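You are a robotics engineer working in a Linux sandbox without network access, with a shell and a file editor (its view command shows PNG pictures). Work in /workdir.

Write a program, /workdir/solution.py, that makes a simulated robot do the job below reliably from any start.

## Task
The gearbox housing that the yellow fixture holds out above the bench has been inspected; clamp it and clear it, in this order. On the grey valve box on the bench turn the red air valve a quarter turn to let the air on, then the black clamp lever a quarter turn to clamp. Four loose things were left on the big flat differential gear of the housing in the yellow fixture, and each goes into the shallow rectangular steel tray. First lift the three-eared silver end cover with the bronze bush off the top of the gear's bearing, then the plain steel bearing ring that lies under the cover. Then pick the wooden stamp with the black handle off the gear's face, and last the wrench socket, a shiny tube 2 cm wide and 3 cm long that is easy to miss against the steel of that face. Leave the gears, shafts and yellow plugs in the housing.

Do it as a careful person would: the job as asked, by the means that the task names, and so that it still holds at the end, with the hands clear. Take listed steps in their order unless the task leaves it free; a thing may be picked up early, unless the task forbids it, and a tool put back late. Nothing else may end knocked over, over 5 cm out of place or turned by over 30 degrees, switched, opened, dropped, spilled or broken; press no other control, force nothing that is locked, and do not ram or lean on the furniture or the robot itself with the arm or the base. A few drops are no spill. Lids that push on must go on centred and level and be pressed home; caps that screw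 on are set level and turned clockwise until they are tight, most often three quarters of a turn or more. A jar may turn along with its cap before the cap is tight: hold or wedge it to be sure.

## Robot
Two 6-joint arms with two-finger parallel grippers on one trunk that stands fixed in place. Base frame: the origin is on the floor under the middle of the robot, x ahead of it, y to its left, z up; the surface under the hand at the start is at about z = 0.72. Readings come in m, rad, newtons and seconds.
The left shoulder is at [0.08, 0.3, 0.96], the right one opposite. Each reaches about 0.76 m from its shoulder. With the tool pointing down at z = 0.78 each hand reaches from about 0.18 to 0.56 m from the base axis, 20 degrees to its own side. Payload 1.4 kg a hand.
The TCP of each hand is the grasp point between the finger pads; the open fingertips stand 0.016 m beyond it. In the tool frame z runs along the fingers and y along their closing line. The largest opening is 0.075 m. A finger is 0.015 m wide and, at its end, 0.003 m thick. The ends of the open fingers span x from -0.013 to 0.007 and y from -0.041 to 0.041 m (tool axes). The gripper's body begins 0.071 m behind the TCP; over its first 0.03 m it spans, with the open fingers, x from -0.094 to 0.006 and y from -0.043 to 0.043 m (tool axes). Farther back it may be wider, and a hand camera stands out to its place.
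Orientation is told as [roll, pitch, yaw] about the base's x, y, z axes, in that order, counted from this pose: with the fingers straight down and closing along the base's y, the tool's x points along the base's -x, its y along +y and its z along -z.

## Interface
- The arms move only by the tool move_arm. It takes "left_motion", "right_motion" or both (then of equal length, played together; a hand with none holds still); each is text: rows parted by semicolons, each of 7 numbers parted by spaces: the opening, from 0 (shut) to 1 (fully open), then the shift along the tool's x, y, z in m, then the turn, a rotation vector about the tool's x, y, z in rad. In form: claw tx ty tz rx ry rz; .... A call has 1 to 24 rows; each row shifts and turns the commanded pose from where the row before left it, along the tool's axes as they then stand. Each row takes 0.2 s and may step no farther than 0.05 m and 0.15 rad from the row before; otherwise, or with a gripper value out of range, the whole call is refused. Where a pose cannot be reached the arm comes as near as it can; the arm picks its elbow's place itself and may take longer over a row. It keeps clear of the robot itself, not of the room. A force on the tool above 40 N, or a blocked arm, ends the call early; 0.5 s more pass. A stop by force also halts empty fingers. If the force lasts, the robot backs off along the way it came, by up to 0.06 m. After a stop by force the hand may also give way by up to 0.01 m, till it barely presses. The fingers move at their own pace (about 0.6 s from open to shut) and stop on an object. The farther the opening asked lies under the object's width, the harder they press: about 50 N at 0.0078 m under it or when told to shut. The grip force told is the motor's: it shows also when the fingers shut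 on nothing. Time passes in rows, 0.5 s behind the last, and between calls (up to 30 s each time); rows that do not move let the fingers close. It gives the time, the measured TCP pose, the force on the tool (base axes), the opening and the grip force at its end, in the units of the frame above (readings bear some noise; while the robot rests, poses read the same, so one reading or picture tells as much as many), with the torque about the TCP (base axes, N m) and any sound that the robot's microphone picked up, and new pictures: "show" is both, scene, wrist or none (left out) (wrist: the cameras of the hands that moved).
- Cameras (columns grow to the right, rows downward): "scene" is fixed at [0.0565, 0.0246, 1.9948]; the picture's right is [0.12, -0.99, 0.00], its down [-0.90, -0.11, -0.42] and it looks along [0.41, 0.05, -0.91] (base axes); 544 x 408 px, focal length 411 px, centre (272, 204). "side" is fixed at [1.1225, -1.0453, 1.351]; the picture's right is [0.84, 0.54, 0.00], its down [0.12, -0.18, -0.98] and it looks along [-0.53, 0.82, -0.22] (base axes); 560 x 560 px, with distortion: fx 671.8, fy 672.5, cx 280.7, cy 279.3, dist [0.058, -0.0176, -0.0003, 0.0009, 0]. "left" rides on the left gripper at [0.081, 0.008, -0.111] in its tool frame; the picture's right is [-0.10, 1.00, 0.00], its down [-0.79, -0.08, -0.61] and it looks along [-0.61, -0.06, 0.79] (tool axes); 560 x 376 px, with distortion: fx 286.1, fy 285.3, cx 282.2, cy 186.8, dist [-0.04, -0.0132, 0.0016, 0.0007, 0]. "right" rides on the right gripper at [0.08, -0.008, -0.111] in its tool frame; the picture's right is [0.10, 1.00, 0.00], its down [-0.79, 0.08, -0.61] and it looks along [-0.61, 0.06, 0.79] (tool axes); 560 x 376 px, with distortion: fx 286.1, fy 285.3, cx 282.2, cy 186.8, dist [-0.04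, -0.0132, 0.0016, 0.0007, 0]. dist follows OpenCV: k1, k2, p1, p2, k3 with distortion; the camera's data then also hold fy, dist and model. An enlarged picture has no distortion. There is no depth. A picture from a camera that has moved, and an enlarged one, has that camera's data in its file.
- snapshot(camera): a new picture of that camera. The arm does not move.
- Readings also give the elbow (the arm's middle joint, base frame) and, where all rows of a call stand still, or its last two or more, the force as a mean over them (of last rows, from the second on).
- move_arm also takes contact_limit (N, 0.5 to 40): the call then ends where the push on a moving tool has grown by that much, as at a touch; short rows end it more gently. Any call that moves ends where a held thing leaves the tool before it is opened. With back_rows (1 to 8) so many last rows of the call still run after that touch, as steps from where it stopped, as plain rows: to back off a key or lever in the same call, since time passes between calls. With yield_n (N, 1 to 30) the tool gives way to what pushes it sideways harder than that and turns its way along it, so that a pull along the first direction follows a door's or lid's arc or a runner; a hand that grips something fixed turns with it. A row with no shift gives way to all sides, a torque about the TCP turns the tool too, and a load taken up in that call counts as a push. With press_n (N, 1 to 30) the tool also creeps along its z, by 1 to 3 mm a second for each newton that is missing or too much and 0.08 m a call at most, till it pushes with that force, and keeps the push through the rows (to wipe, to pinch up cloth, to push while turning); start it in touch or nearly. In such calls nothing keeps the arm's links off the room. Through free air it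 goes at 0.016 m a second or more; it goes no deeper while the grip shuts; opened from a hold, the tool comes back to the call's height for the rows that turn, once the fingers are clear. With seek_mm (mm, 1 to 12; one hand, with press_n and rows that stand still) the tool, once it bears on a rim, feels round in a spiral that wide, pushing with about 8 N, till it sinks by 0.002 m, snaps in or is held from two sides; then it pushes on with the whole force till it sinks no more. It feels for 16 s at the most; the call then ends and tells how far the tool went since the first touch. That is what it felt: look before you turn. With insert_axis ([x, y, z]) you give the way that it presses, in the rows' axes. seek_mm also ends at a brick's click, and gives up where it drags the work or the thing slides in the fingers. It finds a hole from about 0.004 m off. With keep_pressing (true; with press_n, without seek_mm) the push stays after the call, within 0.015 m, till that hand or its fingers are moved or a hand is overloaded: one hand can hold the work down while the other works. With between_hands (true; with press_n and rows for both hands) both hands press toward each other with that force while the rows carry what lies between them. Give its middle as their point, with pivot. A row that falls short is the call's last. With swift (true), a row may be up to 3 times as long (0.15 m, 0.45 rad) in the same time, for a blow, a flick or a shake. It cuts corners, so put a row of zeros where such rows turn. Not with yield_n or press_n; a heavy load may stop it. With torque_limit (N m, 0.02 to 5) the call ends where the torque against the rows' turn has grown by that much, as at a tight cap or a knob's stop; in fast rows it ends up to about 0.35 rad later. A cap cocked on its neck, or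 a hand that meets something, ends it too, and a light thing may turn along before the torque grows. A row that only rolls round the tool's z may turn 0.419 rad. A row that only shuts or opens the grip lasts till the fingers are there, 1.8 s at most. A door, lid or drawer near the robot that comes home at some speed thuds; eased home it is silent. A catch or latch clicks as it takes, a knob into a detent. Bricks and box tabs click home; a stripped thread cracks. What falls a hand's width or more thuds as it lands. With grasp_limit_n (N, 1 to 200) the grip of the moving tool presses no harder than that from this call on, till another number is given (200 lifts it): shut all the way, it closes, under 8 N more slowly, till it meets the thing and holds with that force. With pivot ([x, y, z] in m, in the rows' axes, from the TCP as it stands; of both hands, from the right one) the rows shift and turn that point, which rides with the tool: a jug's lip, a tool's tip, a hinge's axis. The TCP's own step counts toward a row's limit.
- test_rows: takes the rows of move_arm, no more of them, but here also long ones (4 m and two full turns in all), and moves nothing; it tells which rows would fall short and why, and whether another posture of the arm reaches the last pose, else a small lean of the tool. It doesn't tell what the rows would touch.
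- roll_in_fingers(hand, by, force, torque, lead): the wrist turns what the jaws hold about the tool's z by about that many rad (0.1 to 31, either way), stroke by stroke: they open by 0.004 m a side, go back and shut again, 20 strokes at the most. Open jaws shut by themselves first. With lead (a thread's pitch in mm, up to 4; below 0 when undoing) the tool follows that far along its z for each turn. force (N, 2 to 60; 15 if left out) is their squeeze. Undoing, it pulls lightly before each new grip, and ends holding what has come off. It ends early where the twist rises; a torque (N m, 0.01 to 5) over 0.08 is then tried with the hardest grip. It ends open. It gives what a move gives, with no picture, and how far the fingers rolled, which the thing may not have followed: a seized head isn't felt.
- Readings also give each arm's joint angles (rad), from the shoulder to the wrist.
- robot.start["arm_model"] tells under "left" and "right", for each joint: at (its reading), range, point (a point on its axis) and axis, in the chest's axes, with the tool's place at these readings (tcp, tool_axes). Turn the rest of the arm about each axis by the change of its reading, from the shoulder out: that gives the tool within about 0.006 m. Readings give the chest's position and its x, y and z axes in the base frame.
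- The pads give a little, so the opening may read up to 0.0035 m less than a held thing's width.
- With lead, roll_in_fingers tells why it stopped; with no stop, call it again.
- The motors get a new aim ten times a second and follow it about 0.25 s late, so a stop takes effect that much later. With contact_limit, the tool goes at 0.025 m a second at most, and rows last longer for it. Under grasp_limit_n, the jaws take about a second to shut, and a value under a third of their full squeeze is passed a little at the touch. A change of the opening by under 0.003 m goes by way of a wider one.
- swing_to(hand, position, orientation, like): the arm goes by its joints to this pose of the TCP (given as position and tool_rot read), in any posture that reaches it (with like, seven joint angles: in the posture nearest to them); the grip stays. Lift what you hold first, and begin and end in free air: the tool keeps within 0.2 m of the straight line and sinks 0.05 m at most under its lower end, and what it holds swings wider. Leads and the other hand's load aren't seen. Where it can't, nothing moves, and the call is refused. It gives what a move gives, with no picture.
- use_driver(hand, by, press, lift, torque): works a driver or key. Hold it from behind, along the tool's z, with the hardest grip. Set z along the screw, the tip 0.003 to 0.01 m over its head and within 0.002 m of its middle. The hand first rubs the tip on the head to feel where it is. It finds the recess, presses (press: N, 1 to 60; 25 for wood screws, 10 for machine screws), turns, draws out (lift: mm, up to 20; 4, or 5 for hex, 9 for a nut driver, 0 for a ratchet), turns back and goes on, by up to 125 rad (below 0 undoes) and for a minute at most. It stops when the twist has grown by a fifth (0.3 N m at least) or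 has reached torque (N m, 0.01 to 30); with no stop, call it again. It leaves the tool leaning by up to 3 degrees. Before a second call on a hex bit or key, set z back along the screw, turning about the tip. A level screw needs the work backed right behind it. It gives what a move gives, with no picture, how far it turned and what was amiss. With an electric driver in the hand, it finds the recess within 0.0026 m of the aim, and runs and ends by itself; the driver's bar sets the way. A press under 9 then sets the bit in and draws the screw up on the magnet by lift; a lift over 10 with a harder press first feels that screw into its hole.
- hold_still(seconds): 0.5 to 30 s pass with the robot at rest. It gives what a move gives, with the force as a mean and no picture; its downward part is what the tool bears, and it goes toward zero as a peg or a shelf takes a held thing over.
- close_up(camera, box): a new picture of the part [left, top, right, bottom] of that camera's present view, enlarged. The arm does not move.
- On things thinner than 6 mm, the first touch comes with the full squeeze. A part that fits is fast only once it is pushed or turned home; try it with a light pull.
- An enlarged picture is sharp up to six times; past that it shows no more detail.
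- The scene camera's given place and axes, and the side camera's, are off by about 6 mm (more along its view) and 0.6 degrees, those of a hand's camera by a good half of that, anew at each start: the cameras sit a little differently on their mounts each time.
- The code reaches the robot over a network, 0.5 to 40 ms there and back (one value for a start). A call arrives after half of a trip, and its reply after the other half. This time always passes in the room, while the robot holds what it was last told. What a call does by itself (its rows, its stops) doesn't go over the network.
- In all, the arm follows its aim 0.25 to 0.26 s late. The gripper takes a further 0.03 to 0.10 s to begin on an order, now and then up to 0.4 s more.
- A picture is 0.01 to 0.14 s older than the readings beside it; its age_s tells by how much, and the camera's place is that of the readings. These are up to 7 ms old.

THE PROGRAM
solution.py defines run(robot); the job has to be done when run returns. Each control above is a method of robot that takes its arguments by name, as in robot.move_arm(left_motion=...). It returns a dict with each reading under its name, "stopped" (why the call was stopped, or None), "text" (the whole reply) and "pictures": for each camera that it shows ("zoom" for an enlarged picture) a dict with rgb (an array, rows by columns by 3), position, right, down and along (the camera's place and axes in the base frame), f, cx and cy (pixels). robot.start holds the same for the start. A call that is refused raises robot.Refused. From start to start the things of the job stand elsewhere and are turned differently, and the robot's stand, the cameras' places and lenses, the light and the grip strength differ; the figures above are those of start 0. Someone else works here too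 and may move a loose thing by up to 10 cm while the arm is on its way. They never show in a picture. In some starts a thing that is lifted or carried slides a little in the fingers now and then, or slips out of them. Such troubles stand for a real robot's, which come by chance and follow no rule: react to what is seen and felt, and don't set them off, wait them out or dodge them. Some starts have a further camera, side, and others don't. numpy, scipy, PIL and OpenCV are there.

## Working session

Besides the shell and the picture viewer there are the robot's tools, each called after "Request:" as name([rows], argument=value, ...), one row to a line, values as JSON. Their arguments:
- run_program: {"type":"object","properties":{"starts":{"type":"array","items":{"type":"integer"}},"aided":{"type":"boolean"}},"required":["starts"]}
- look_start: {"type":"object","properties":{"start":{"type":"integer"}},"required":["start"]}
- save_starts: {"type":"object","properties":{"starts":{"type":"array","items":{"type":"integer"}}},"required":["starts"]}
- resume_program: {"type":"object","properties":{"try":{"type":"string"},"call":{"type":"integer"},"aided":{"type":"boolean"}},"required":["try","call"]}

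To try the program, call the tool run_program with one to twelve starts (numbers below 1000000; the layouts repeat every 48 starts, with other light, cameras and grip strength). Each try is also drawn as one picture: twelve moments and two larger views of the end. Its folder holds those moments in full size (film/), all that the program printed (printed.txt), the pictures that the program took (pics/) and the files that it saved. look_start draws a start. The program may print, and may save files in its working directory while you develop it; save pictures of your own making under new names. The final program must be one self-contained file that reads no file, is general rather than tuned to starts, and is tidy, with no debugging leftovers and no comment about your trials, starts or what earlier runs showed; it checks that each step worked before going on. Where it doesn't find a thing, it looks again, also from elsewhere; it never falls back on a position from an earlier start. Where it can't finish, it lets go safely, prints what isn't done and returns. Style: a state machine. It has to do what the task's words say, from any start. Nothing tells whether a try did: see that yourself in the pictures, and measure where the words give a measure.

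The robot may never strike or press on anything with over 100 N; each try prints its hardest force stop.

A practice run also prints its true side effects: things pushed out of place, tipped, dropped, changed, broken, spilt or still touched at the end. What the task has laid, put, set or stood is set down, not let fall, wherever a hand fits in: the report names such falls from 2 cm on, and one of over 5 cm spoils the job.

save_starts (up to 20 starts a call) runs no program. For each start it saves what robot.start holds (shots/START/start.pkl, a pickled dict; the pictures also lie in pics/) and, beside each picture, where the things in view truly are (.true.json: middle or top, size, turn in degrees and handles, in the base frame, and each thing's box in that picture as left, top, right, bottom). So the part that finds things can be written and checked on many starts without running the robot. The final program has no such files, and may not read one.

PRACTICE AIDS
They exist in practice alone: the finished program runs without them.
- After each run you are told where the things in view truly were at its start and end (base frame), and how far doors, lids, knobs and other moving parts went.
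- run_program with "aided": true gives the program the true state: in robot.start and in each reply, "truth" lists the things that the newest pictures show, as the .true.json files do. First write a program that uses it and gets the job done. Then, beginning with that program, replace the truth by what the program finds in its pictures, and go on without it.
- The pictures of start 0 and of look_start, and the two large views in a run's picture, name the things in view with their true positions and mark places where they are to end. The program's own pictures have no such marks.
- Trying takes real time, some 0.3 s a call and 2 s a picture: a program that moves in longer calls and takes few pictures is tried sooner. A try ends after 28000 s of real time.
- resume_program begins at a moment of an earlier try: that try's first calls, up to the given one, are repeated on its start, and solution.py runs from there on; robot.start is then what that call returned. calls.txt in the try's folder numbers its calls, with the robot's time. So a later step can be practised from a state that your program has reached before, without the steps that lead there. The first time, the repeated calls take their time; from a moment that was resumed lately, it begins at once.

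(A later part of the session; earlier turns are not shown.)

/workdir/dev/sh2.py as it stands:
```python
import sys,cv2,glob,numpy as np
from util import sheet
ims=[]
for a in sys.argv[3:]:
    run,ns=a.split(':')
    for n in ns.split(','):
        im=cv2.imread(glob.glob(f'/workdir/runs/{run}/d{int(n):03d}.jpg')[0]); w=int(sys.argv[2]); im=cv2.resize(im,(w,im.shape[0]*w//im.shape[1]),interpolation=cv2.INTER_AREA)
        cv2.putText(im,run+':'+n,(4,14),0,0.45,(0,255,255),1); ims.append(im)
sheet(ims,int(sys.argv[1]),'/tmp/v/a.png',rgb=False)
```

```bash
cd /workdir; cat src/50_cell.py src/20_shapes.py; cat dev/debug.py; cat mk.sh
```

```text
# ---------------------------------------------------------------- where things are

SURE = 0.45  # the likeness from which a fallen part is taken to be itself


class Pinch(NamedTuple):
    """A place to hold a fallen part by, in millimetres about its axis, which recurs every so many degrees."""
    radius: float
    z: float
    width: float
    closing: tuple = (1, 0, 0)  # the line of the jaws: outward, round the axis, along it
    every: int = 15

    def opening(self):
        return min(self.width / 1000 + 0.024, FULL_OPENING)


@dataclass(eq=False)
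class Part:
    """A loose thing to be cleared. Lengths are in metres."""
    name: str
    shape: list
    tips: float          # height of the fingertips above its foot, to take it off the gear
    opening: float       # of the jaws as they come in for that
    widths: tuple        # least and most between the jaws when they hold it so
    corner: tuple        # of the tray that it goes to
    runs_on: float       # ahead of the fingers, as it swings flat there
    rests: list          # the ways that it can lie after a fall, each a tilt and a twist in degrees
    leans: list          # and, roughly, lean on something
    pinches: list
    place: str = 'gear'  # or 'astray', 'tray'
    thing: Thing = None  # as it was last seen
    stood: Thing = None  # as it last stood on the gear
    missed: list = field(default_factory=list)     # headings from which taking or laying it failed
    searches: list = field(default_factory=list)   # whether each found it
    ruled_out: list = field(default_factory=list)  # what was mistaken for it, or could not be got at


class Cell:
    """What the cameras have shown of the work place."""

    def __init__(self, robot, hands):
        self.robot, self.hands = robot, hands
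        self.cover = Part('end cover', COVER, 0.019, 0.045, (0.028, 0.033), (1, 1), 0.008,
                          [(0, 0), (180, 0), (138, 22), (138, 98)], list(product((22, 48, 158), (0, 60))),
                          [Pinch(0, 25, 29), Pinch(0, 14, 54), Pinch(25, 4, 20), Pinch(24, 9.5, 19, (0, 0, 1)),
                           Pinch(41, 4, 18, (0, 1, 0), 120)])
        self.ring = Part('bearing ring', RING, -0.003, 0.075, (0.063, 0.071), (-1, -1), 0.007,
                         [(0, 0), (180, 0)], [(22, 0), (158, 0)],
                         [Pinch(30, 8, 9), Pinch(0, 8, 68.6)])
        self.stamp = Part('stamp', STAMP, 0.041, 0.050, (0.010, 0.028), (1, -1), -0.004,
                          [(0, 0), (103, 0), (91, 90)], [(25, 0), (25, 90), (65, 0), (65, 90), (115, 90)],
                          [Pinch(0, 57, 26), Pinch(0, 31, 14)])
        self.socket = Part('socket', SOCKET, 0.011, 0.042, (0.016, 0.031), (-1, 1), 0.0,
                           [(0, 0), (85, 0)], [],
                           [Pinch(0, 14, 19), Pinch(0, 14, 28, (0, 0, 1))])
        self.parts = [self.cover, self.ring, self.stamp, self.socket]
        self.gear = self.box = self.tray = self.levers = None
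        self.scene = View(robot.start['pictures']['scene'])
        self.backdrop = np.full(self.scene.rgb.shape, np.nan)

    def next_part(self):
        return next((part for part in self.parts if part.place in ('gear', 'astray')), None)

    def things_on(self, place, *but):
        return [part.thing for part in self.parts if part.thing and part.place == place and part not in but]

    def accounted_for(self, part):
        return self.things_on('tray') + part.ruled_out

    def fixed(self, shape):
        return Thing(shape, self.gear.at, self.gear.yaw)

    def in_tray(self, thing):
        return (np.abs(self.tray.local(thing.hull())[:, :2]) < TRAY[0].half + TRAY[0].radius + 0.002).all()

    # ---- pictures

    def snapshot(self, camera):
        return View(self.robot.snapshot(camera=camera)['pictures'][camera])

    def overview(self):
        self.scene = self.snapshot('scene')
        return self.scene

    def views(self):
        """The overview, and then what each other camera shows."""
        yield self.scene
        yield from (self.snapshot(camera) for camera in self.robot.start['pictures'] if camera != 'scene')

    def close_up(self, point, radius):
        scene = self.scene
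        half = radius * scene.f / np.linalg.norm(point - scene.eye) * scene.size / scene.size[1]
        corner = np.clip(scene.pixels(point) - half, 0, scene.size - 2 * half)
        box = [int(value) for value in (*corner, *(corner + 2 * half))]
        return View(self.robot.close_up(camera='scene', box=box)['pictures']['zoom'])

    def bare_detail(self):
        """The detail of the overview, with no numbers where the arms are."""
        arms = self.scene.covered(ball for hand in self.hands for ball in hand.bulk())
        return np.where(arms[..., None], np.nan, self.scene.detail())

    def keep_backdrop(self):
        """Note how the work place looks, wherever the arms do not hide it."""
        now = self.bare_detail()
        self.backdrop = np.where(np.isnan(now), self.backdrop, now)

    def changes(self, part):
        """Spots on the bench where something of a part's size has come into the overview, the plainest first."""
        scene, now = self.scene, self.bare_detail()
        fresh = np.abs(now - self.backdrop)
        change = np.minimum(fresh, np.abs(now)) - 0.5 * cv2.dilate(np.nan_to_num(abs(self.backdrop)), np.ones((3, 3)))
        change = np.clip(np.nan_to_num(change.max(2)) - 3 * np.nanmedian(fresh), 0, 0.06)
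        known = [(at + UP * 0.01, size + 0.01) for at, size in map(Thing.footprint, self.accounted_for(part))]
        change[scene.covered(known + [(point, 0.009) for point in Sketch(scene, [self.tray]).pairs[:, 0]])] = 0
        size = Thing(part.shape, UP).footprint()[1] * scene.f / np.linalg.norm(self.tray.at - scene.eye)
        change = cv2.GaussianBlur(change, (0, 0), 0.75 * size + 1)
        rows, columns = np.nonzero((change > 0.005) & (change == cv2.dilate(change, np.ones((9, 9)))))
        for pixel in np.c_[columns, rows][np.argsort(-change[rows, columns])]:
            low, high = (scene.on_plane(pixel, z) - UP * 0.01 for z in (BENCH_Z + 0.01, FACE_Z))
            if self.fixed(BENCH).distance(low) < 0.01 < min(self.box.distance(low), self.fixed(BULGES).distance(high)):
                yield low

    # ---- finding things: each tells whether it did

    def find_box(self, view):
        found = []
        for pixel in patches(view.tint_map('red') > 0.5)[:8]:
            box = Thing(VALVE_BOX, view.on_plane(pixel, BENCH_Z + BOX_HEIGHT + 0.025) - UP * 0.025)
            things = [box, Thing(lever('red'), box.at, -90), Thing(lever('black'), box.world(BLACK_PIVOT))]
            found.append(seek(view, things, 0.035, 100, samples=5000))
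        if not found:
            return False
        things, _ = likeliest(found)
        view = self.close_up(things[0].world([0.02, -0.09, 0]), 0.16)
        (self.box, *self.levers), fit = seek(view, things, 0.02, 8, samples=10000)
        return fit.edges > 0.38

    def find_gear(self, view):
        at = np.array([0.6, 0.0, FACE_Z])
        things = [Thing(GEAR, at), Thing(RING, at + UP * SEAT), Thing(COVER[:3], at + UP * (SEAT + 0.016))]
        things, _ = seek(view, things, (0.3, 0.6), samples=40000)
        view = self.close_up(things[0].at, 0.17)
        (gear, ring, cover), _ = seek(view, things, 0.02, samples=4000)
        (housing,), fit = seek(view, [Thing(HOUSING, gear.at, self.box.yaw)], 0.002, 10, [gear], 1000)
        self.gear = Thing(GEAR + HOUSING, gear.at, housing.yaw)
        self.ring.thing = self.ring.stood = ring
        self.cover.thing = self.cover.stood = Thing(COVER, cover.at)
        return fit.edges > 0.35

    def find_tray(self, view):
        """Anywhere on the bench at first, and later near where it was; what lies in it has gone along."""
        old = self.tray or Thing(TRAY, [0.42, 0, BENCH_Z])
        reach, samples = (0.12, 20000) if self.tray else ((0.3, 0.6), 100000)
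        (tray,), _ = seek(view, [old], reach, 90, samples=samples)
        (tray,), fit = seek(self.close_up(tray.at, 0.16), [tray], 0.015, 5, [TRUNK], 4000)
        if fit.edges < 0.48:
            return False
        self.tray = Thing(TRAY, tray.at, old.yaw + wrap(2 * (tray.yaw - old.yaw)) / 2)
        for part in self.parts:
            if part.place == 'tray':
                part.thing = part.thing.swung(old.at, self.tray.yaw - old.yaw).shifted(tray.at - old.at)
        return True

    def find_on_gear(self, part, view):
        """Standing on the gear: where it was last, or else anywhere on the face."""
        others = self.things_on('gear', part, self.socket)
        if part is self.socket:
            at, clearness = odd_spot(view, self.gear, others)
            if clearness > 1.2:
                part.thing = part.stood = Thing(SOCKET, at)
            return clearness > 1.2

        def on_face(points):
            return np.abs(np.linalg.norm(points - self.gear.at, axis=1) - 0.078) < 0.016

        def stands_near(guess):
            (thing,), fit = likeliest(seek(view, [guess.swung(guess.at, turn)], 0.008, swing, [self.gear, *others])
                                      for turn in ((0, 30, 60, 90) if part is self.cover else (0,)))
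            if fit.edges > 0.38:
                part.thing = part.stood = thing
            return fit.edges > 0.38

        swing = 0 if part is self.ring else 15
        if part.thing and stands_near(part.thing):
            return True
        return part is self.stamp and stands_near(
            seek(view, [Thing(STAMP, self.gear.at)], 0.094, 90, samples=200000, allowed=on_face)[0][0])

    def recognise(self, view, part, spot, reach):
        taken = [thing.plinth(30) for thing in self.accounted_for(part)]
        return recognise(view, part, spot, reach, [self.box, self.fixed(GEAR + BLUE_TRAY), *taken])

    def leaning_ring(self, view):
        """How the ring would lean on its bearing after sliding off it, and how well that fits the view."""
        slant = Thing(RING, self.gear.at + [0.023, 0, 0.033], rot([0, math.radians(41), 0]))
        others = [self.gear, *self.things_on('gear', self.ring)]
        (thing,), fit = likeliest(seek(view, [slant.swung(self.gear.at, angle)], 0.005, 8, others, 500, tilt=4)
                                  for angle in range(0, 360, 20))
        return thing, fit.edges

    def find_fallen(self, part, spots):
        """Any way up, round the likeliest of some spots. Each has a reach, and a wide one holds more look-alikes.

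        A doubtful likeness does not count while the part may still stand on the gear, and calls for a nearer look."""
        found, most = None, SURE if part.thing is part.stood and not part.searches else 0.37
        for spot, reach in spots:
            view = self.close_up(spot, reach + 0.06)
            fits = [self.recognise(view, part, spot, reach)]
            if part is self.ring and spot[2] > HIGH_UP:
                fits.append(self.leaning_ring(view))
            thing, score = max(fits, key=lambda pair: pair[1])
            if score - 0.8 * reach > most:
                found, most = thing, score - 0.8 * reach
            if most > 0.55:
                break
        if found:
            part.thing, part.place = found, 'tray' if most > SURE and self.in_tray(found) else 'astray'
        return found is not None


# ---------------------------------------------------------------- shapes, in millimetres

def mark(z, radius=0.0, half=(0, 0), at=(0, 0), **more):
    """An outline that shows in pictures and takes no room."""
    return Solid(z, radius, half, at, seen='t', filled=False, **more)


BENCH_Z = 0.72
FACE_Z = 1.161
HIGH_UP = 1.1  # what is higher than this is on the housing
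BOX_HEIGHT = 0.055
SEAT = 0.040

GEAR = [Solid((-30, 0), 92, seen='t'), mark(0, 82), Solid((-1, 9), (65, 62), seen='t'), mark(9, 55),
        Solid((17, 20), 35.5, seen='fs'), Solid((20, 36), (35.5, 31), seen='ts'), Solid((9, 40), 27, seen='s')]
BOLTS = [(78, 106), (4, 115), (-46, 105), (-93, 68), (-113, -32), (-92, -74), (-41, -122), (3, -158)]
HOUSING = ([Solid((-200, -2), 111, seen=''), Solid((-20, -2), 15, (12, 0), (-117, 9), seen='', turn=-4),
            mark(-2, 104, arc=(90, 215)), mark(-2, 7, at=(-130, 9)), mark(-2, 15, at=(-129, 9), arc=(85, 265)),
            Solid((-200, -2), 1, (110, 45), (10, -120), seen='', turn=-42),
            Solid((-30, 30), 31, at=(55, -114), seen=''), Solid((30, 100), 10, at=(55, -114), seen=''),
            Solid((-30, 26), 31, at=(131, 12), seen='')]
           + [mark(-2, 4.5, at=bolt) for bolt in BOLTS]
           + [mark(-2, 9.5, at=bolt, arc=bearing(bolt) + np.array([-80, 80])) for bolt in BOLTS]
           + [Solid((-30, -2), 3, at=bolt, seen='') for bolt in BOLTS])
BULGES = ([solid for solid in HOUSING if solid.filled]
          + [Solid((-200, -2), radius, at=at, seen='')
             for radius, at in (*zip((11, 11, 10, 11, 16, 13, 16, 16), BOLTS), (113, (0, 0)), (42, (-73, 33)),
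                                (15, (-130, 9)), (15, (-117, 8)))])
RING = [Solid((0, 16), 34.3, bore=(31, 25.7))]
EARS = {angle: 40 * level(angle)[:2] for angle in (0, 120, 240)}
COVER = ([Solid((0, 8.5), 35, bore=15), Solid((8.5, 19), 27, bore=15), Solid((19, 31), 14.7, bore=11.7, tint='tan')]
         + [Solid((0, 8.5), 9, at=at, seen='ft', arc=(angle - 110, angle + 110)) for angle, at in EARS.items()]
         + [mark(z, 4.8, at=at) for at in EARS.values() for z in (0, 8.5)])
STAMP = [Solid((0, 3.5), 0, (24, 12), seen='f'), Solid((3.5, 18), 1, (24, 12), tint='tan'),
         Solid((18, 41), (7, 6.2), seen='s'), Solid((41, 54), (6.2, 12.3), seen='s'),
         Solid((54, 60), (12.3, 13), seen='s'), Solid((60, 68), (13, 8.3), seen='ts')]
SOCKET = [Solid((0, 28), 9.5)]
TRAY = [Solid((0, 25), 12, (73, 93), filled=False, seen='t'), mark(2, 6, (73, 93))]
VALVE_BOX = [Solid((-55, 0), 3, (66, 121), (25, -90)), mark(0, 0, (7.5, 40), (-31.5, -20)),
             mark(0, 0, (7.5, 45), (-31.5, -150)), Solid((-41, -11), 0, (0, 75), (-45.5, -90), filled=False)]


def lever(tint):
    return [Solid((0, 22), 10.5, seen='fs', tint=tint), Solid((14, 32), 2, (33.5, 3.5), (26, 0), tint=tint)]


FINGER_EDGES = [[(4.4, 41.2, 16.3), (4.4, 45, -8.7), (4.4, 61, -46.7)], [(4.4, 37.3, 13.3), (4.4, 42, -54.5)],
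                [(1.4, 38.5, 17.3), (-1.6, 38, 16.5), (-7.6, 38, 14.3), (-19.6, 38.5, 2.3), (-32.8, 39, -12.7),
                 (-48, 40.4, -29)], [(4.4, 45, -61.2), (4.4, 60, -60.9)]]
OPEN_FINGERS = [Wire(np.array(edge) * [1, side, 1]) for edge in FINGER_EDGES for side in (1, -1)]
FINGER_SECTIONS = [(15, -8, 3.5), (8, -14, 4.5), (0, -21, 6), (-9, -29, 7.5), (-20, -39, 12), (-32, -50, 17),
                   (-46, -62, 23.5), (-60, -70, 23.5)]  # place along the finger, upper edge, thickness
GRIPPER_BODY = np.array(list(product((0.006, -0.094), (-0.045, 0.045), (-0.068, -0.1))))
FULL_OPENING = 0.075
EMPTY = 0.0015  # the most that the jaws read when they are shut on nothing
FINGERTIP = np.array([0.0065, 0.0, 0.016])  # its lower corner
PAD = np.array([-0.002, 0.0, 0.006])
BLACK_PIVOT = np.array([0.0, -0.125, 0.0])
TRAY_WALLS = [Solid((0, 25), 1, half, at, seen='') for side in (1, -1)
              for half, at in (((2, 104), (82 * side, 0)), ((84, 2), (0, 102 * side)))]
BENCH = [Solid((-470, -441), 0, (215, 450), (-170, -275), seen='')]  # its front part, from the gear's face
BLUE_TRAY = ([Solid((-441, -423), 1, (3, 170), (-114, -59), seen='')]
             + [Solid((-441, -415), 27, at=(-67, y), seen='') for y in (61, -19, -99, -179)])
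TRUNK = Thing([Solid((820, 905), 10, (125, 420), (50, 0), seen='')]
              + [Solid((905, 1010), 60, at=(70, 300 * side), seen='') for side in (1, -1)], np.zeros(3))


# ================================================================ development logging
import time as _time, traceback as _tb
np.set_printoptions(suppress=True, linewidth=220, precision=1)
_S = {'n': 0, 'truth': {}, 't0': _time.time(), 'job': None, 'sim': 0}
_NAMES = {id(COVER): 'bearing end cover', id(RING): 'bearing outer ring', id(STAMP): 'inspection stamp', id(SOCKET): 'socket', id(TRAY): 'steel drip tray'}

def _log(*a):
    with open('log.txt', 'a') as f: print('[%5.1f]' % _S['sim'], *a, file=f)
    if a[0] in ('  SOUND',) or a[0].startswith('END'): print('[%5.1f]' % _S['sim'], *[str(x)[:150] for x in a])

def _save(view, things, tag, others=()):
    _S['n'] += 1
    s = 2 if view.size[0] == 560 else 1.5
    im = cv2.resize(view.rgb, None, fx=s, fy=s, interpolation=cv2.INTER_CUBIC)
    for u, v in np.rint((view.pixels(Sketch(view, things, others, 0, 3000).pairs[:, 0]) + .5) * s - .5).astype(int):
        im[v, max(u - 1, 0):u + 1] = (255, 0, 0)
    if view.size[0] == 560: im = im[::-1, ::-1].copy()
    cv2.putText(im, '%d %s' % (_S['n'], tag), (6, im.shape[0] - 8), 0, 0.7, (255, 255, 0), 2)
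    cv2.imwrite('d%03d.jpg' % _S['n'], im[..., ::-1])
    return _S['n']

_fit = Fit.__init__
def _f(self, *a, **k):
    _fit(self, *a, **k); _S['fit'] = self
_lk = likeliest
def likeliest(finds):
    out = _lk(list(finds)); _S['fit'] = out[1]; return out
Fit.__init__ = _f

def dip_of(a): return angles_of(a)[1]
def _tilt(t): return np.degrees(np.arccos(np.clip(t.axes[2, 2], -1, 1)))
_seek = seek
def seek(view, things, *a, **k):
    out, fit = _seek(view, things, *a, **k)
    if _S.get('quiet'): return out, fit
    name = _NAMES.get(id(things[0].shape), 'other%d' % len(things[0].shape))
    n = [_save(v, out, name) for v in [view] if (v.size[0] == 560 and name != 'steel drip tray') or v.f > 600]
    _log('  seek', name, n, 'at', out[0].at * 1000, 'yaw %.0f' % out[0].yaw, 'moved', (out[0].at - things[0].at) * 1000, 'e %.2f t %.2f' % (fit.edges, fit.tint))
    return out, fit
_rec = recognise
def recognise(view, part, spot, reach, others):
    _S['quiet'] = 1; t, e = _rec(view, part, spot, reach, others); _S['quiet'] = 0
    if t is None: return t, e
    _log('  recognise', _NAMES[id(part.shape)], _save(view, [t], 'recognise %.2f' % e), 'spot', spot * 1000, 'foot', t.footprint()[0] * 1000, 'tilt %.0f e %.2f' % (_tilt(t), e))
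    return t, e
_lr = Cell.leaning_ring
def _lrr(self, view):
    _S['quiet'] = 1; t, e = _lr(self, view); _S['quiet'] = 0
    _log('  leaning', _save(view, [t], 'leaning %.2f' % e), t.at * 1000, 'e %.2f' % e); return t, e
Cell.leaning_ring = _lrr
_chg = Cell.changes
def _c(self, part):
    out = list(_chg(self, part)); _S['n'] += 1; im = self.scene.rgb.copy(); im[np.isnan(self.bare_detail() - self.backdrop)] //= 2; im = cv2.resize(im, None, fx=1.5, fy=1.5)
    for k, p in enumerate(out): cv2.putText(im, str(k), tuple(int(x) for x in self.scene.pixels(p) * 1.5), 0, 0.5, (255, 0, 0), 1)
    cv2.imwrite('d%03d.jpg' % _S['n'], im[..., ::-1]); _log('  changes', _S['n'], len(out)); return out
Cell.changes = _c

import pickle as _pk
_look = Hand.look
def _l(self):
    v = _look(self); _S['look'] = v; return v
Hand.look = _l
_odd = odd_spot
def odd_spot(*a):
    out = _odd(*a); _log('  odd_spot', out[0] * 1000, '%.2f' % out[1]); return out
_reg = Hand.register
def _err(h):
    p, r = h.pose(), h.reading()
    return (p.at - r.at) * 1000, np.degrees(rotvec(r.axes.T @ p.axes))
def _r(self, things, *a, **k):
    prior = copy.deepcopy(self.beliefs[self.site]); view = None
    try:
        view = _reg(self, things, *a, **k)
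    finally:
        f = _S['fit']; v = f.sketch.view; v = v.placed(f.undone(Pose(v.eye, v.axes)))
        n = _save(v, things, 'reg %s %.2f' % (self.site, f.edges))
        now = _err(self); post = self.beliefs[self.site]; self.beliefs[self.site] = prior; old = _err(self); self.beliefs[self.site] = post
        _log('  register', self.site, n, 'e %.2f' % f.edges, 'off', now[0], now[1], 'change', now[0] - old[0], now[1] - old[1], 'q', np.degrees(post.error[:6]), post.error[6:] * 1000)
        names = {id(globals()[k]): k for k in ('COVER', 'RING', 'STAMP', 'SOCKET', 'TRAY', 'VALVE_BOX')}
        _pk.dump(dict(n=n, site=self.site, side=self.side, jpg=cv2.imencode('.png', v.rgb)[1], f=v.f, centre=v.centre, eye=v.eye, axes=v.axes, mount=tuple(self.mount), laden=bool(self.laden),
                      reply={k: x for k, x in self.reply.items() if k.startswith(self.side)}, e=f.edges, truth=_S.get('raw'),
                      things=[(names.get(id(t.shape), 'gear' if len(t.shape) > 9 else t.shape[0].tint), t.at, t.yaw) for t in things]), open('look%03d.pkl' % n, 'wb'))
    return view
Hand.register = _r

_follow = Hand.follow
def _s(self, goals, pace, *a, **k):
    _follow(self, goals, pace, *a, **k)
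    _log('  move', goals[-1].at * 1000, 'dip %.0f' % dip_of(goals[-1].axes), 'miss', (goals[-1].at - self.pose().at) * 1000, 'lag', (self.command.at - self.reading().at) * 1000, 'w %.1f' % (self.width() * 1000), 'elbow', self.reply[self.side + '_joint angles'][3])
Hand.follow = _s

_aim = Hand.aim
def _a(self, point):
    t, b = _S['sim'], point - self.pose().at; _aim(self, point)
    _log('  aim', point * 1000, 'from', b * 1000, 'to', (point - self.pose().at) * 1000, 'dip %.1f' % dip_of(self.pose().axes), 'F', self.force())
Hand.aim = _a
Hand.force = lambda self: np.array(self.reply[self.side + '_contact_force'])

_send = Hand.send
def _se(self, rows, **k):
    try: return _send(self, rows, **k)
    finally:
        _S['sim'] = self.reply['time_s']; _S.setdefault('trace', []).append(0)
        if 'heard:' in self.reply['text']: _log('  heard', re.search('heard:.*', self.reply['text'])[0])
        if self.reply['stopped']: _log('  STOP', self.reply['stopped'])
        if 'out of reach' in self.reply['text']: _log('  STOP', re.search('out of reach.*', self.reply['text'])[0][40:])
        _r = self.reading()
        with open('moves.txt', 'a') as f: print('[%5.1f]' % _S['sim'], self.side, len(rows), 'cmd', self.command.at * 1000, 'read-cmd', (_r.at - self.command.at) * 1000, np.degrees(rotvec(_r.axes @ self.command.axes.T)), 'F', self.force(), 'T', self.reply[self.side + '_torque'], 'w %.1f' % (self.width() * 1000), np.round(self.reply[self.side + '_joint angles'], 2).tolist(), repr([l for l in self.reply['text'].split('\n') if not l.startswith(('left_', 'right_', 'chest', 'time_s', 'left joints', 'right joints'))]), file=f)
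        if not np.any(rows): _log('  jaws', self.claw, self.width(), 'F', self.force())
Hand.send = _se

class _Robot:
    def __init__(self, r): self._r = r
    def __getattr__(self, k):
        f = getattr(self._r, k)
        if k not in ('snapshot', 'close_up'): return f
        def g(**kw):
            out = f(**kw)
            _S['raw'] = out.get('truth')
            for t in out.get('truth') or []:
                if t['name'] in list(_NAMES.values()) + ['red air valve', 'black clamp lever']:
                    c = np.array(t['centre']); old = _S['truth'].get(t['name'])
                    if old is None or np.linalg.norm(c - old) > 0.0015:
                        _log('    TRUTH', t['name'], c * 1000, t.get('yaw'), 'tilt', t.get('tilt'), t.get('foot_top_z')); _S['truth'][t['name']] = c
            return out
        return g

def _grip(self, out):
    p = out.pose; cl = lambda th: 1000 * self.hand.clearance(p.at, p.axes, out.opening, th)
    _log('  plan_grip', out.part.name, 'slide', out.slide, p.at * 1000, 'heading %.0f dip %.0f merit %.1f' % (bearing(p.axes[:, 2]), dip_of(p.axes), out.merit * 1000), 'room %.1f gap %.1f' % (cl([self.cell.fixed(GEAR)] + self.cell.things_on('gear', out.part)), cl([self.cell.fixed(BULGES)])), 'q', np.round(self.hand.solve(p)[0], 2).tolist())

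def _wrap(cls, name):
    f = getattr(cls, name)
    def g(self, *a, **k):
        if name == 'close_in': _grip(self.ways, self.grip)
        if cls is Job: _log('STATE', name, getattr(self.cell.next_part(), 'name', ''), 'real %.0f' % (_time.time() - _S['t0']))
        try: out = f(self, *a, **k)
        except Trouble as e:
            _log('TROUBLE', e); raise
        if name == 'plan_place':
            p = out[0]; obs = [Thing(TRAY_WALLS, a[1].at, a[1].yaw), self.cell.box, TRUNK] + self.cell.things_on('tray')
            _log('  ' + name, p.at * 1000, np.array(angles_of(p.axes)), 'gap %.1f' % (1000 * self.hand.clearance(p.at, p.axes, a[0].opening, obs)), 'local', a[1].local(out[1].footprint()[0]) * 1000)
        if name == 'plan_pinch':
            _log('  ' + name, out.pose.at * 1000, np.array(angles_of(out.pose.axes)), 'local', a[0].thing.local(out.pose.point(PAD)) * 1000, 'opening %.0f merit %.1f' % (out.opening * 1000, out.merit * 1000))
        if name == 'plan_grip': _grip(self, out)
        return out
    g.__name__ = name
    setattr(cls, name, g)
_STATES = 'survey look_again view_levers turn_lever leave_levers view_bench meet_tray view_gear choose_grip approach close_in slide_aside lift carry lay_down check_laid withdraw recover search view_astray pinch give_up'.split()
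for _n in _STATES: _wrap(Job, _n)
for _n in ('plan_grip', 'plan_pinch', 'plan_place'): _wrap(Ways, _n)

_carry = Job.carry
def _cr(self):
    out = _carry(self)
    if self.grip.part is self.cell.socket and not _S.get('bare'):
        _S['bare'] = 1; _log('  BARE', '%.2f' % _odd(self.cell.close_up(self.cell.gear.at, 0.13), self.cell.gear, [])[1])
    return out
_cr.__name__ = 'carry'; Job.carry = _cr

_run = run
def run(robot):
    try: _run(_Robot(robot))
    except Trouble: pass
    except Exception: print(_tb.format_exc()[-500:]); _log(_tb.format_exc())
    _log('END real %.0f' % (_time.time() - _S['t0']))
#!/bin/sh
cd /workdir
if [ "$1" = final ]; then cat src/*.py > solution.py; else cat src/*.py dev/debug.py > solution.py; fi
python -m py_compile solution.py && wc -l solution.py
```

```bash
cd /workdir/runs/060_start52; grep -n "STATE\|TROUBLE" log.txt | head -70 | cut -c1-100 | tr '\n' ';' | sed 's/real [0-9]*//g; s/STATE //g'; echo; awk '/STATE view_gear/{c++} c==1' log.txt | cut -c1-220
```

```text
1:[  0.0] survey end cover ;16:[  0.0] view_levers end cover ;20:[  7.9] turn_lever end cover ;41:[ 35.6] view_levers end cover ;46:[ 37.4] turn_lever end cover ;62:[ 59.2] view_levers end cover ;67:[ 60.9] turn_lever end cover ;83:[ 80.8] view_levers end cover ;88:[ 82.3] leave_levers end cover ;90:[ 88.1] view_bench end cover ;94:[ 95.9] meet_tray end cover ;98:[103.6] view_gear end cover ;109:[123.1] choose_grip end cover ;111:[123.1] approach end cover ;120:[136.9] close_in end cover ;125:[146.5] TROUBLE the fingers did not get the end cover;126:[146.5] recover end cover ;128:[150.3] view_gear end cover ;138:[157.9] choose_grip end cover ;140:[157.9] approach end cover ;149:[170.9] close_in end cover ;155:[178.2] TROUBLE the fingers did not get the end cover;156:[178.2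] recover end cover ;158:[181.8] view_gear end cover ;169:[189.9] choose_grip end cover ;171:[189.9] approach end cover ;180:[203.3] close_in end cover ;186:[215.2] lift end cover ;193:[223.9] carry end cover ;199:[223.9] lay_down end cover ;213:[252.6] check_laid end cover ;219:[255.0] view_gear bearing ring ;229:[267.0] choose_grip bearing ring ;231:[267.0] approach bearing ring ;240:[306.9] close_in bearing ring ;246:[318.1] TROUBLE the fingers did not get the stamp;247:[318.1] recover bearing ring ;249:[321.5] view_gear bearing ring ;259:[329.6] choose_grip bearing ring ;261:[329.6] approach bearing ring ;266:[364.2] TROUBLE the stamp is not where it was;267:[364.2] recover bearing ring ;269:[369.5] view_gear bearing ring ;279:[377.4] choose_grip bearing ring ;281:[377.4] approach bearing ring ;286:[412.0] TROUBLE the stamp is not where it was;287:[412.0] recover bearing ring ;289:[417.2] view_gear bearing ring ;299:[426.1] choose_grip bearing ring ;301:[426.1] approach bearing ring ;306:[460.6] TROUBLE the stamp is not where it was;307:[460.6] recover bearing ring ;309:[465.9] view_gear bearing ring ;319:[475.0] choose_grip bearing ring ;321:[475.0] approach bearing ring ;329:[515.9] TROUBLE the stamp is not where it was;330:[515.9] recover bearing ring ;332:[521.4] view_gear bearing ring ;342:[530.2] choose_grip bearing ring ;344:[530.2] approach bearing ring ;349:[564.7] TROUBLE the stamp is not where it was;350:[564.7] recover bearing ring ;352:[570.2] view_gear bearing ring ;362:[579.2] choose_grip bearing ring ;364:[579.2] approach bearing ring ;369:[614.1] TROUBLE the stamp is not where it was;370:[614.1] recover bearing ring ;372:[619.5] view_gear bearing ring ;382:[628.3] choose_grip bearing ring ;384:[628.3] approach bearing ring ;
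[103.6] STATE view_gear end cover real 195
[112.7]   move [ 453.   298.3 1270. ] dip 30 miss [1.  2.7 3.9] lag [0.3 1.5 0.6] w 45.1 elbow 0.73
[112.7]   seek bearing end cover [14] at [ 684.9  294.7 1217. ] yaw 2 moved [ 1.9 -2.5  0. ] e 0.60 t 0.09
[112.7]   seek bearing end cover [15] at [ 684.9  294.8 1217. ] yaw 40 moved [ 1.9 -2.4  0. ] e 0.60 t 0.08
[112.7]   seek bearing end cover [16] at [ 684.8  294.8 1217. ] yaw 60 moved [ 1.9 -2.5  0. ] e 0.75 t 0.08
[112.7]   seek bearing end cover [17] at [ 684.8  294.8 1217. ] yaw 80 moved [ 1.9 -2.5  0. ] e 0.61 t 0.08
[112.7]   seek inspection stamp [18] at [ 612.9  256.4 1161. ] yaw -59 moved [-70.  -40.8   0. ] e 0.52 t 0.60
[112.7]   seek inspection stamp [19] at [ 612.9  256.4 1161. ] yaw -59 moved [-0. -0.  0.] e 0.52 t 0.61
[112.7]   register gear 20 e 0.30 off [-10.4   1.7  24.3] [ 0.2 -3.7 -1.3] change [-10.4   1.7  24.3] [ 0.2 -3.7 -1.3] q [-0.3 -1.2 -1.1 -1.4 -0.4  1.2] [-6.6  1.8  5.3]
[123.1]   move [ 580.5  295.7 1270.7] dip 12 miss [ 3.5 -1.6 -3.3] lag [ 3.6 -0.  -3.2] w 45.1 elbow 0.916
[123.1]   register gear 21 e 0.35 off [-9.6 -0.2 22.1] [ 0.2 -3.5 -0.8] change [ 1.4 -2.5 -7.7] [0.  0.2 0.5] q [-0.1 -0.8 -0.6 -2.1 -0.3  0.7] [-8.9  0.3  2.2]
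[123.1] STATE choose_grip end cover real 226
[123.1]   plan_grip end cover slide 0 [ 674.6  297.1 1246.6] heading -13 dip 4 merit 14.0 room 14.4 gap 3.4 q [-0.07, 0.65, 0.63, 0.42, 1.29, -0.03]
[123.1] STATE approach end cover real 237
[131.3]   move [ 596.5  314.4 1268.6] dip 4 miss [-2.5  2.   3. ] lag [1.1 2.1 0.1] w 45.1 elbow 1.084
[132.4]   move [ 620.9  309.  1268.6] dip 4 miss [ 1.1 -3.5 -1.1] lag [ 2.1 -1.4 -1. ] w 45.1 elbow 0.946
[132.4]   register gear 22 e 0.40 off [-9.6 -2.  21.2] [-1.6 -3.2 -0.1] change [ 1.8 -1.7 -1.8] [-1.7  0.2 -0.5] q [-0.  -0.8 -0.5 -2.1  1.4  1.1] [-8.2 -5.5  1.7]
[132.4]   seek bearing end cover [23] at [ 683.6  294.9 1217. ] yaw 60 moved [-1.2  0.1  0. ] e 0.32 t 0.51
[136.9]   move [ 641.4  304.4 1260.2] dip 4 miss [ 0.3 -1.1 -1.9] lag [ 2.4 -2.4 -3. ] w 45.1 elbow 0.836
[136.9]   register gear 24 e 0.41 off [-10.9  -1.3  19.6] [-0.9 -3.4 -0. ] change [-1.5  0.8 -1.8] [ 0.7 -0.2 -0. ] q [-0.1 -0.6 -0.5 -2.6  0.7  1.2] [-10.8  -3.2   0.3]
[136.9]   seek bearing end cover [25] at [ 684.2  295.1 1217. ] yaw 60 moved [-0.6  0.3  0. ] e 0.30 t 0.34
[136.9]   plan_grip end cover slide 0 [ 674.6  297.1 1246.6] heading -13 dip 4 merit 12.4 room 14.4 gap 3.4 q [-0.07, 0.68, 0.56, 0.46, 1.27, -0.04]
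[136.9] STATE close_in end cover real 258
[141.3]   move [ 658.3  300.7 1257. ] dip 3 miss [-0.1  0.4  1.7] lag [ 2.5 -1.9 -1.6] w 45.1 elbow 0.696
[141.3]   aim [ 658.3  300.7 1257. ] from [-0.1  0.4  1.7] to [-0.1  0.4  1.7] dip 3.4 F [0.1 0.9 1.1]
[142.8]   move [ 675.9  296.8 1252. ] dip 3 miss [ 0.9  0.3 -3.6] lag [ 3.3 -1.7 -5.2] w 45.1 elbow 0.524
[146.5]   aim [ 674.6  297.1 1246.6] from [-0.4  0.5 -9. ] to [ 6.2 -2.1 -3.1] dip 4.6 F [-2.   0.5  2.1]
[146.5] TROUBLE the fingers did not get the end cover
[146.5] STATE recover end cover real 266
[150.3]   move [ 589.9  314.8 1294.7] dip 5 miss [-5.4  1.4  1.9] lag [-5.4  1.4  2. ] w 45.1 elbow 0.852
```

```bash
cd /workdir/runs/060_start4017; awk '/STATE view_gear/{c++} c==1' log.txt | cut -c1-220
```

```text
[104.2] STATE view_gear end cover real 218
[113.4]   move [ 458.1  267.9 1270. ] dip 26 miss [3.6 1.  5.4] lag [1.2 1.5 0.3] w 44.8 elbow 0.925
[113.4]   seek bearing end cover [14] at [ 690.7  246.2 1217. ] yaw -17 moved [ 3.4 -2.3  0. ] e 0.46 t 0.20
[113.4]   seek bearing end cover [15] at [ 690.8  246.1 1217. ] yaw 38 moved [ 3.6 -2.4  0. ] e 0.46 t 0.20
[113.4]   seek bearing end cover [16] at [ 690.8  246.1 1217. ] yaw 59 moved [ 3.5 -2.4  0. ] e 0.60 t 0.19
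[113.4]   seek bearing end cover [17] at [ 690.7  246.1 1217. ] yaw 85 moved [ 3.5 -2.4  0. ] e 0.45 t 0.21
[113.4]   seek inspection stamp [18] at [ 616.9  208.7 1161. ] yaw -59 moved [-70.3 -39.8   0. ] e 0.64 t 0.67
[113.4]   seek inspection stamp [19] at [ 616.9  208.7 1161. ] yaw -59 moved [-0.  0.  0.] e 0.64 t 0.67
[113.4]   register gear 20 e 0.36 off [-7.  -2.8 31. ] [-0.3 -6.3  0.3] change [-7.  -2.8 31. ] [-0.3 -6.3  0.3] q [ 0.2 -1.2 -1.1 -4.   0.4 -0.2] [-8.8 -2.7  2. ]
[123.1]   move [ 586.9  255.3 1270.7] dip 12 miss [ 2.   0.6 -2.8] lag [ 3.   1.9 -3.1] w 44.8 elbow 0.784
[123.1]   register gear 21 e 0.41 off [-7.4 -2.2 29.3] [ 0.  -5.9  1.1] change [ 0.8  0.9 -6.7] [0.3 0.4 0.7] q [ 0.1 -0.8 -0.8 -4.4  0.  -0.9] [-11.1  -1.4   0.2]
[123.1] STATE choose_grip end cover real 244
[123.1]   plan_grip end cover slide 0 [ 680.5  248.7 1246.3] heading -14 dip 3 merit 3.4 room 13.5 gap -0.3 q [0.02, 0.71, 0.54, 0.48, 1.35, 0.0]
[123.1] STATE approach end cover real 252
[129.2]   move [ 602.9  268.1 1268.3] dip 3 miss [-4.6 -0.1  5.3] lag [-1.8  1.8  4. ] w 44.8 elbow 1.073
[130.3]   move [ 627.1  262.  1268.3] dip 3 miss [ 4.7 -3.  -6.3] lag [ 2.5 -1.2 -2.3] w 44.8 elbow 0.927
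[130.3]   register gear 22 e 0.36 off [-13.4   2.2  29.2] [ 0.3 -4.8  2.9] change [-2.6  4.2 -1.7] [0.2 0.8 0.4] q [-0.1 -0.8 -0.7 -3.5 -0.5 -1.5] [-12.7   1.1   1.9]
[130.3]   seek bearing end cover [23] at [ 692.3  245.7 1217. ] yaw 59 moved [ 1.5 -0.4  0. ] e 0.25 t 0.59
[134.7]   move [ 647.1  255.4 1259.9] dip 3 miss [ 0.2 -0.8  3.2] lag [ 2.9 -1.9  0.6] w 44.8 elbow 0.824
[134.7]   register gear 24 e 0.38 off [-12.6   0.7  28.6] [ 0.  -4.9  2.3] change [ 0.4 -1.6 -1.1] [-0.3  0.1 -0.2] q [-0.  -0.7 -0.7 -3.6 -0.1 -1.4] [-13.1  -0.5   1.8]
[134.7]   seek bearing end cover [25] at [ 688.9  246.2 1217. ] yaw 59 moved [-1.9  0.   0. ] e 0.29 t 0.21
[134.7]   plan_grip end cover slide 0 [ 680.4  248.3 1246.3] heading -12 dip 3 merit 5.1 room 13.4 gap 0.1 q [0.04, 0.7, 0.55, 0.45, 1.4, 0.02]
[134.7] STATE close_in end cover real 269
[138.5]   move [ 664.   251.8 1256.7] dip 2 miss [-0.1  0.6 -2.2] lag [ 2.7 -1.1 -1.9] w 44.8 elbow 0.735
[139.4]   aim [ 664.   251.8 1256.7] from [-0.1  0.6 -2.2] to [-0.5  0.3 -0.5] dip 1.8 F [-9.9  0.8 -7.4]
[140.8]   move [ 681.6  248.1 1251.7] dip 2 miss [ 0.3 -1.5  0.2] lag [ 2.3 -2.2 -2.1] w 44.8 elbow 0.527
[144.7]   aim [ 680.4  248.3 1246.3] from [-0.9 -1.2 -5.2] to [ 2.1 -1.1 -0.9] dip 3.0 F [0.9 2.  2.1]
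[146.0]   jaws 0.0 0.0 F [5.2 1.2 5.7]
[146.0] TROUBLE the fingers did not get the end cover
[146.0] STATE recover end cover real 282
[149.4]   move [ 600.3  266.7 1288.5] dip 4 miss [-4.1  1.8  8. ] lag [-3.8  1.8  8.1] w 0.0 elbow 0.904
```

```bash
cd /workdir/runs/060_start4017; grep TRUTH log.txt | cut -c1-200; grep -A14 '^\[134.7' moves.txt | cut -c1-260; cat printed.txt | tail; echo; cd ../060_start52; grep TRUTH log.txt | cut -c1-200;  grep -A10 '^\[136.9' moves.txt | cut -c1-260
```

```text
[  0.0]     TRUTH red air valve [ 630. -146.  794.] None tilt None None
[  0.0]     TRUTH black clamp lever [ 646. -255.  794.] None tilt None None
[  0.0]     TRUTH bearing end cover [ 680.  246. 1227.] -90.0 tilt 0 [1.217, 1.237]
[  0.0]     TRUTH steel drip tray [ 382. -171.  732.] -75.0 tilt 0 [0.72, 0.745]
[  0.0]     TRUTH bearing outer ring [ 677.  249. 1209.] -90.0 tilt 0 [1.201, 1.217]
[  0.0]     TRUTH inspection stamp [ 608.  208. 1195.] -59.0 tilt 0 [1.161, 1.229]
[  0.0]     TRUTH socket [ 615.  290. 1175.] -90.0 tilt 0 [1.161, 1.189]
[ 38.9]     TRUTH red air valve [ 646. -130.  794.] None tilt None None
[ 62.2]     TRUTH black clamp lever [ 634. -270.  794.] None tilt None None
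[ 82.8]     TRUTH black clamp lever [ 630. -271.  794.] None tilt None None
[151.1]     TRUTH bearing end cover [ 785.  172. 1128.] -64.0 tilt 41 [1.084, 1.172]
[151.1]     TRUTH bearing outer ring [ 701.  245. 1201.] -96.0 tilt 44 [1.171, 1.23]
[134.7] left 6 cmd [ 662.8  252.  1227.6] read-cmd [-2.9  1.9 -0.6] [ 0.2  0.2 -0.2] F [-11.    0.1  -7.2] T [0.01, -0.04, -0.02] w 44.8 [0.03, 0.51, 0.0, 0.82, 0.39, 1.39, 0.01] []
[138.5] left 4 cmd [ 680.1  249.4 1228. ] read-cmd [-2.7  1.1  1.9] [ 0.2 -0.2 -0.2] F [0.7 0.9 0.9] T [0.02, 0.07, -0.06] w 44.8 [0.03, 0.58, 0.0, 0.74, 0.36, 1.4, 0.02] []
[139.4] left 2 cmd [ 679.6  250.1 1225.9] read-cmd [-1.9  0.7  2.3] [ 0.  -0.2 -0. ] F [-9.9  0.8 -7.4] T [0.01, -0.08, -0.01] w 44.8 [0.03, 0.59, 0.0, 0.73, 0.38, 1.4, 0.02] []
[140.8] left 4 cmd [ 696.8  246.6 1220.3] read-cmd [-2.3  2.2  2.1] [-0.1  0.3  0.3] F [ 5.5 -0.9  4.5] T [0.0, 0.13, 0.01] w 44.8 [0.04, 0.72, 0.0, 0.53, 0.45, 1.4, 0.02] []
[141.7] left 2 cmd [ 695.   245.6 1215.4] read-cmd [-0.8  4.5  6.5] [ 0.8 -1.4  0.6] F [2.7 0.2 2.4] T [0.06, -0.03, -0.08] w 44.8 [0.04, 0.7, 0.0, 0.56, 0.43, 1.4, 0.0] []
[142.7] left 2 cmd [ 693.   243.4 1211.1] read-cmd [0.7 5.4 9.7] [ 1.  -2.1  0.7] F [1.3 1.2 1.4] T [0.11, 0.04, -0.11] w 44.8 [0.03, 0.71, 0.0, 0.55, 0.45, 1.39, 0.0] []
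[143.7] left 2 cmd [ 691.6  242.4 1208. ] read-cmd [ 0.4  6.3 13.4] [ 1.  -3.   1.1] F [6.5 1.9 5.8] T [0.16, 0.1, -0.2] w 44.8 [0.03, 0.69, 0.0, 0.58, 0.43, 1.39, 0.0] []
[144.7] left 2 cmd [ 690.2  242.  1204.9] read-cmd [ 0.9  6.7 13.3] [ 1.  -3.   1.1] F [0.9 2.  2.1] T [0.07, -0.07, -0.12] w 44.8 [0.03, 0.69, 0.0, 0.57, 0.45, 1.39, 0.0] []
[146.0] left 3 cmd [ 690.2  242.  1204.9] read-cmd [0.6 6.2 9.7] [ 1.3 -2.   0.7] F [5.2 1.2 5.7] T [0.1, 0.18, -0.25] w 0.0 [0.03, 0.71, 0.0, 0.53, 0.49, 1.38, -0.0] []
[149.4] left 14 cmd [ 613.3  266.  1260.6] read-cmd [ 3.8 -1.8 -8.1] [ 0.2  0.5 -0.1] F [-0.6  0.1 -3.1] T [0.03, -0.1, 0.03] w 0.0 [-0.0, 0.37, 0.0, 0.9, 0.47, 1.35, -0.01] []
[151.1] left 6 cmd [ 461.8  269.5 1255.5] read-cmd [ 3.   1.6 -4.2] [ 0.2  0.2 -0.3] F [3.2 1.2 2.7] T [0.0, -0.11, -0.07] w 44.6 [0.06, 0.14, 0.0, 0.82, 1.15, 1.54, 0.01] []
[160.7] left 7 cmd [ 393.9   86.2 1246.5] read-cmd [-2.3  1.2  0.8] [-0.3 -0.1  0. ] F [ 2.1 -0.8  2.8] T [0.03, 0.04, 0.05] w 44.6 [0.55, 0.1, 0.0, 0.87, 1.16, 1.52, -0.01] []
[163.9] left 6 cmd [ 280.9  -21.6 1241.8] read-cmd [-0.3  1.1  1. ] [-0.2 -0.1  0.3] F [ 1.1 -1.1  2.9] T [0.06, 0.0, 0.03] w 44.6 [0.93, 0.08, 0.0, 0.9, 1.16, 1.47, -0.04] []
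[188.9] left 12 cmd [ 463.   266.7 1241.4] read-cmd [-3.9 -2.9 -1.4] [ 0.1  0.2 -0.4] F [-2.  -0.5 -2.8] T [0.0, 0.07, -0.03] w 44.6 [0.09, 0.12, 0.0, 0.87, 1.16, 1.57, 0.0] []
[198.2] left 7 cmd [ 400.5   93.2 1243. ] read-cmd [-3.6  2.6  2.3] [-0.4 -0.3 -0.1] F [0.6 0.3 2.2] T [0.06, 0.07, -0.04] w 44.6 [0.52, 0.08, 0.0, 0.91, 1.13, 1.5, -0.02] []
Setback: the fingers did not get the end cover.
Not done: the end cover, the bearing ring, the stamp, the socket.
[201.4] END real 489

[  0.0]     TRUTH red air valve [630. -96. 794.] None tilt None None
[  0.0]     TRUTH black clamp lever [ 646. -205.  794.] None tilt None None
[  0.0]     TRUTH bearing end cover [ 680.  296. 1227.] -90.0 tilt 0 [1.217, 1.237]
[  0.0]     TRUTH steel drip tray [ 426. -122.  732.] -46.0 tilt 0 [0.72, 0.745]
[  0.0]     TRUTH bearing outer ring [ 677.  299. 1209.] -90.0 tilt 0 [1.201, 1.217]
[  0.0]     TRUTH inspection stamp [ 608.  258. 1195.] -59.0 tilt 0 [1.161, 1.229]
[  0.0]     TRUTH socket [ 615.  340. 1175.] -90.0 tilt 0 [1.161, 1.189]
[ 37.4]     TRUTH red air valve [646. -80. 794.] None tilt None None
[ 60.9]     TRUTH black clamp lever [ 638. -219.  794.] None tilt None None
[ 82.3]     TRUTH black clamp lever [ 630. -221.  794.] None tilt None None
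[183.6]     TRUTH bearing end cover [ 672.  285. 1227.] -87.0 tilt 0 [1.217, 1.237]
[223.9]     TRUTH bearing end cover [ 448.  301. 1171.] -91.0 tilt 17 [1.148, 1.193]
[223.9]     TRUTH inspection stamp [397. 315. 733.] -122.0 tilt 91 [0.719, 0.746]
[223.9]     TRUTH bearing end cover [ 450.  301. 1194.] -91.0 tilt 14 [1.174, 1.215]
[237.9]     TRUTH bearing end cover [403. -91. 873.] -138.0 tilt 44 [0.834, 0.912]
[255.0]     TRUTH bearing end cover [ 410. -164.  734.] -136.0 tilt 0 [0.724, 0.744]
[136.9] left 4 cmd [ 652.9  305.2 1237.7] read-cmd [-2.4  2.4  3. ] [-0.1 -0.5  0.6] F [-6.  -0.5 -4.4] T [0.0, -0.05, 0.04] w 45.1 [-0.1, 0.48, 0.0, 0.84, 0.38, 1.23, -0.04] []
[141.3] left 4 cmd [ 671.9  299.6 1233.9] read-cmd [-2.5  1.9  1.6] [-0.1  0.3 -0. ] F [0.1 0.9 1.1] T [0.0, 0.09, -0.08] w 45.1 [-0.09, 0.58, 0.0, 0.7, 0.42, 1.24, -0.04] []
[142.8] left 4 cmd [ 689.5  296.  1230.3] read-cmd [-3.3  1.7  5.2] [ 0.1  0.1 -0.1] F [-1.8  0.4  0.6] T [-0.02, 0.08, -0.09] w 45.1 [-0.07, 0.69, 0.0, 0.52, 0.46, 1.27, -0.04] []
[143.7] left 2 cmd [ 687.3  296.9 1222.6] read-cmd [-1.8  1.4 22. ] [ 0.3 -3.6 -0.1] F [-1.7  1.6  2.8] T [0.2, 0.51, -0.03] w 45.1 [-0.07, 0.68, 0.0, 0.54, 0.43, 1.27, -0.04] []
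[144.7] left 2 cmd [ 684.8  297.5 1215.1] read-cmd [ 0.   1.4 29. ] [ 0.5 -5.5  0. ] F [0.6 0.9 2.9] T [0.11, 0.3, -0.07] w 45.1 [-0.07, 0.66, 0.0, 0.56, 0.42, 1.28, -0.04] []
[145.6] left 2 cmd [ 682.   298.  1207.6] read-cmd [-2.   2.7 24.6] [ 1.  -4.3  0.4] F [-2.9  0.   0.6] T [0.11, 0.27, -0.19] w 45.1 [-0.07, 0.66, 0.0, 0.58, 0.48, 1.29, -0.05] []
[146.5] left 2 cmd [ 680.6  297.1 1204.8] read-cmd [-1.5  3.2 25. ] [ 1.  -4.4  0.5] F [-2.   0.5  2.1] T [0.19, 0.44, -0.09] w 45.1 [-0.07, 0.66, 0.0, 0.57, 0.49, 1.29, -0.05] []
[150.3] left 16 cmd [ 601.2  316.2 1275.8] read-cmd [ 5.4 -1.4 -2. ] [-0.  -0.3  0.2] F [4.5 0.1 3.7] T [0.02, -0.09, 0.03] w 45.1 [-0.12, 0.36, 0.0, 0.85, 0.5, 1.24, -0.05] []
[152.0] left 6 cmd [ 454.8  301.2 1256.4] read-cmd [ 4.8  1.1 -3.4] [-0.   0.3 -0.5] F [3.3 0.8 3.1] T [0.0, -0.02, -0.08] w 45.1 [-0.02, 0.1, 0.0, 0.86, 1.13, 1.52, -0.04] []
[157.9] left 5 cmd [ 583.6  295.5 1251.1] read-cmd [-4.2 -0.9  1.2] [ 0.1  0.3 -0.1] F [3.  1.4 3.9] T [0.01, 0.11, -0.06] w 45.1 [0.01, 0.3, 0.0, 0.87, 0.68, 1.55, -0.04] []
[165.6] left 4 cmd [ 611.   279.3 1245.2] read-cmd [-3.   2.   6.6] [ 0.1 -0.6 -0.1] F [-2.8  0.3 -0.6] T [0.04, 0.05, -0.04] w 45.1 [0.13, 0.29, 0.0, 1.06, 0.35, 1.88, -0.0] []
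```

```bash
cd /workdir/dev; export PYTHONPATH=.:$PYTHONPATH; python sh2.py 2 700 060_start4017:21,22,24,25 && ls /tmp/v
```

```text
a.png
b.png
m0.png
m1.png
m2.png
m3.png
t_046_start29.png
t_048_start39.png
t_049_start2.png
t_056_start3026.png
t_056_start3039.png
t_056_start68.png
t_059_start8.png
```

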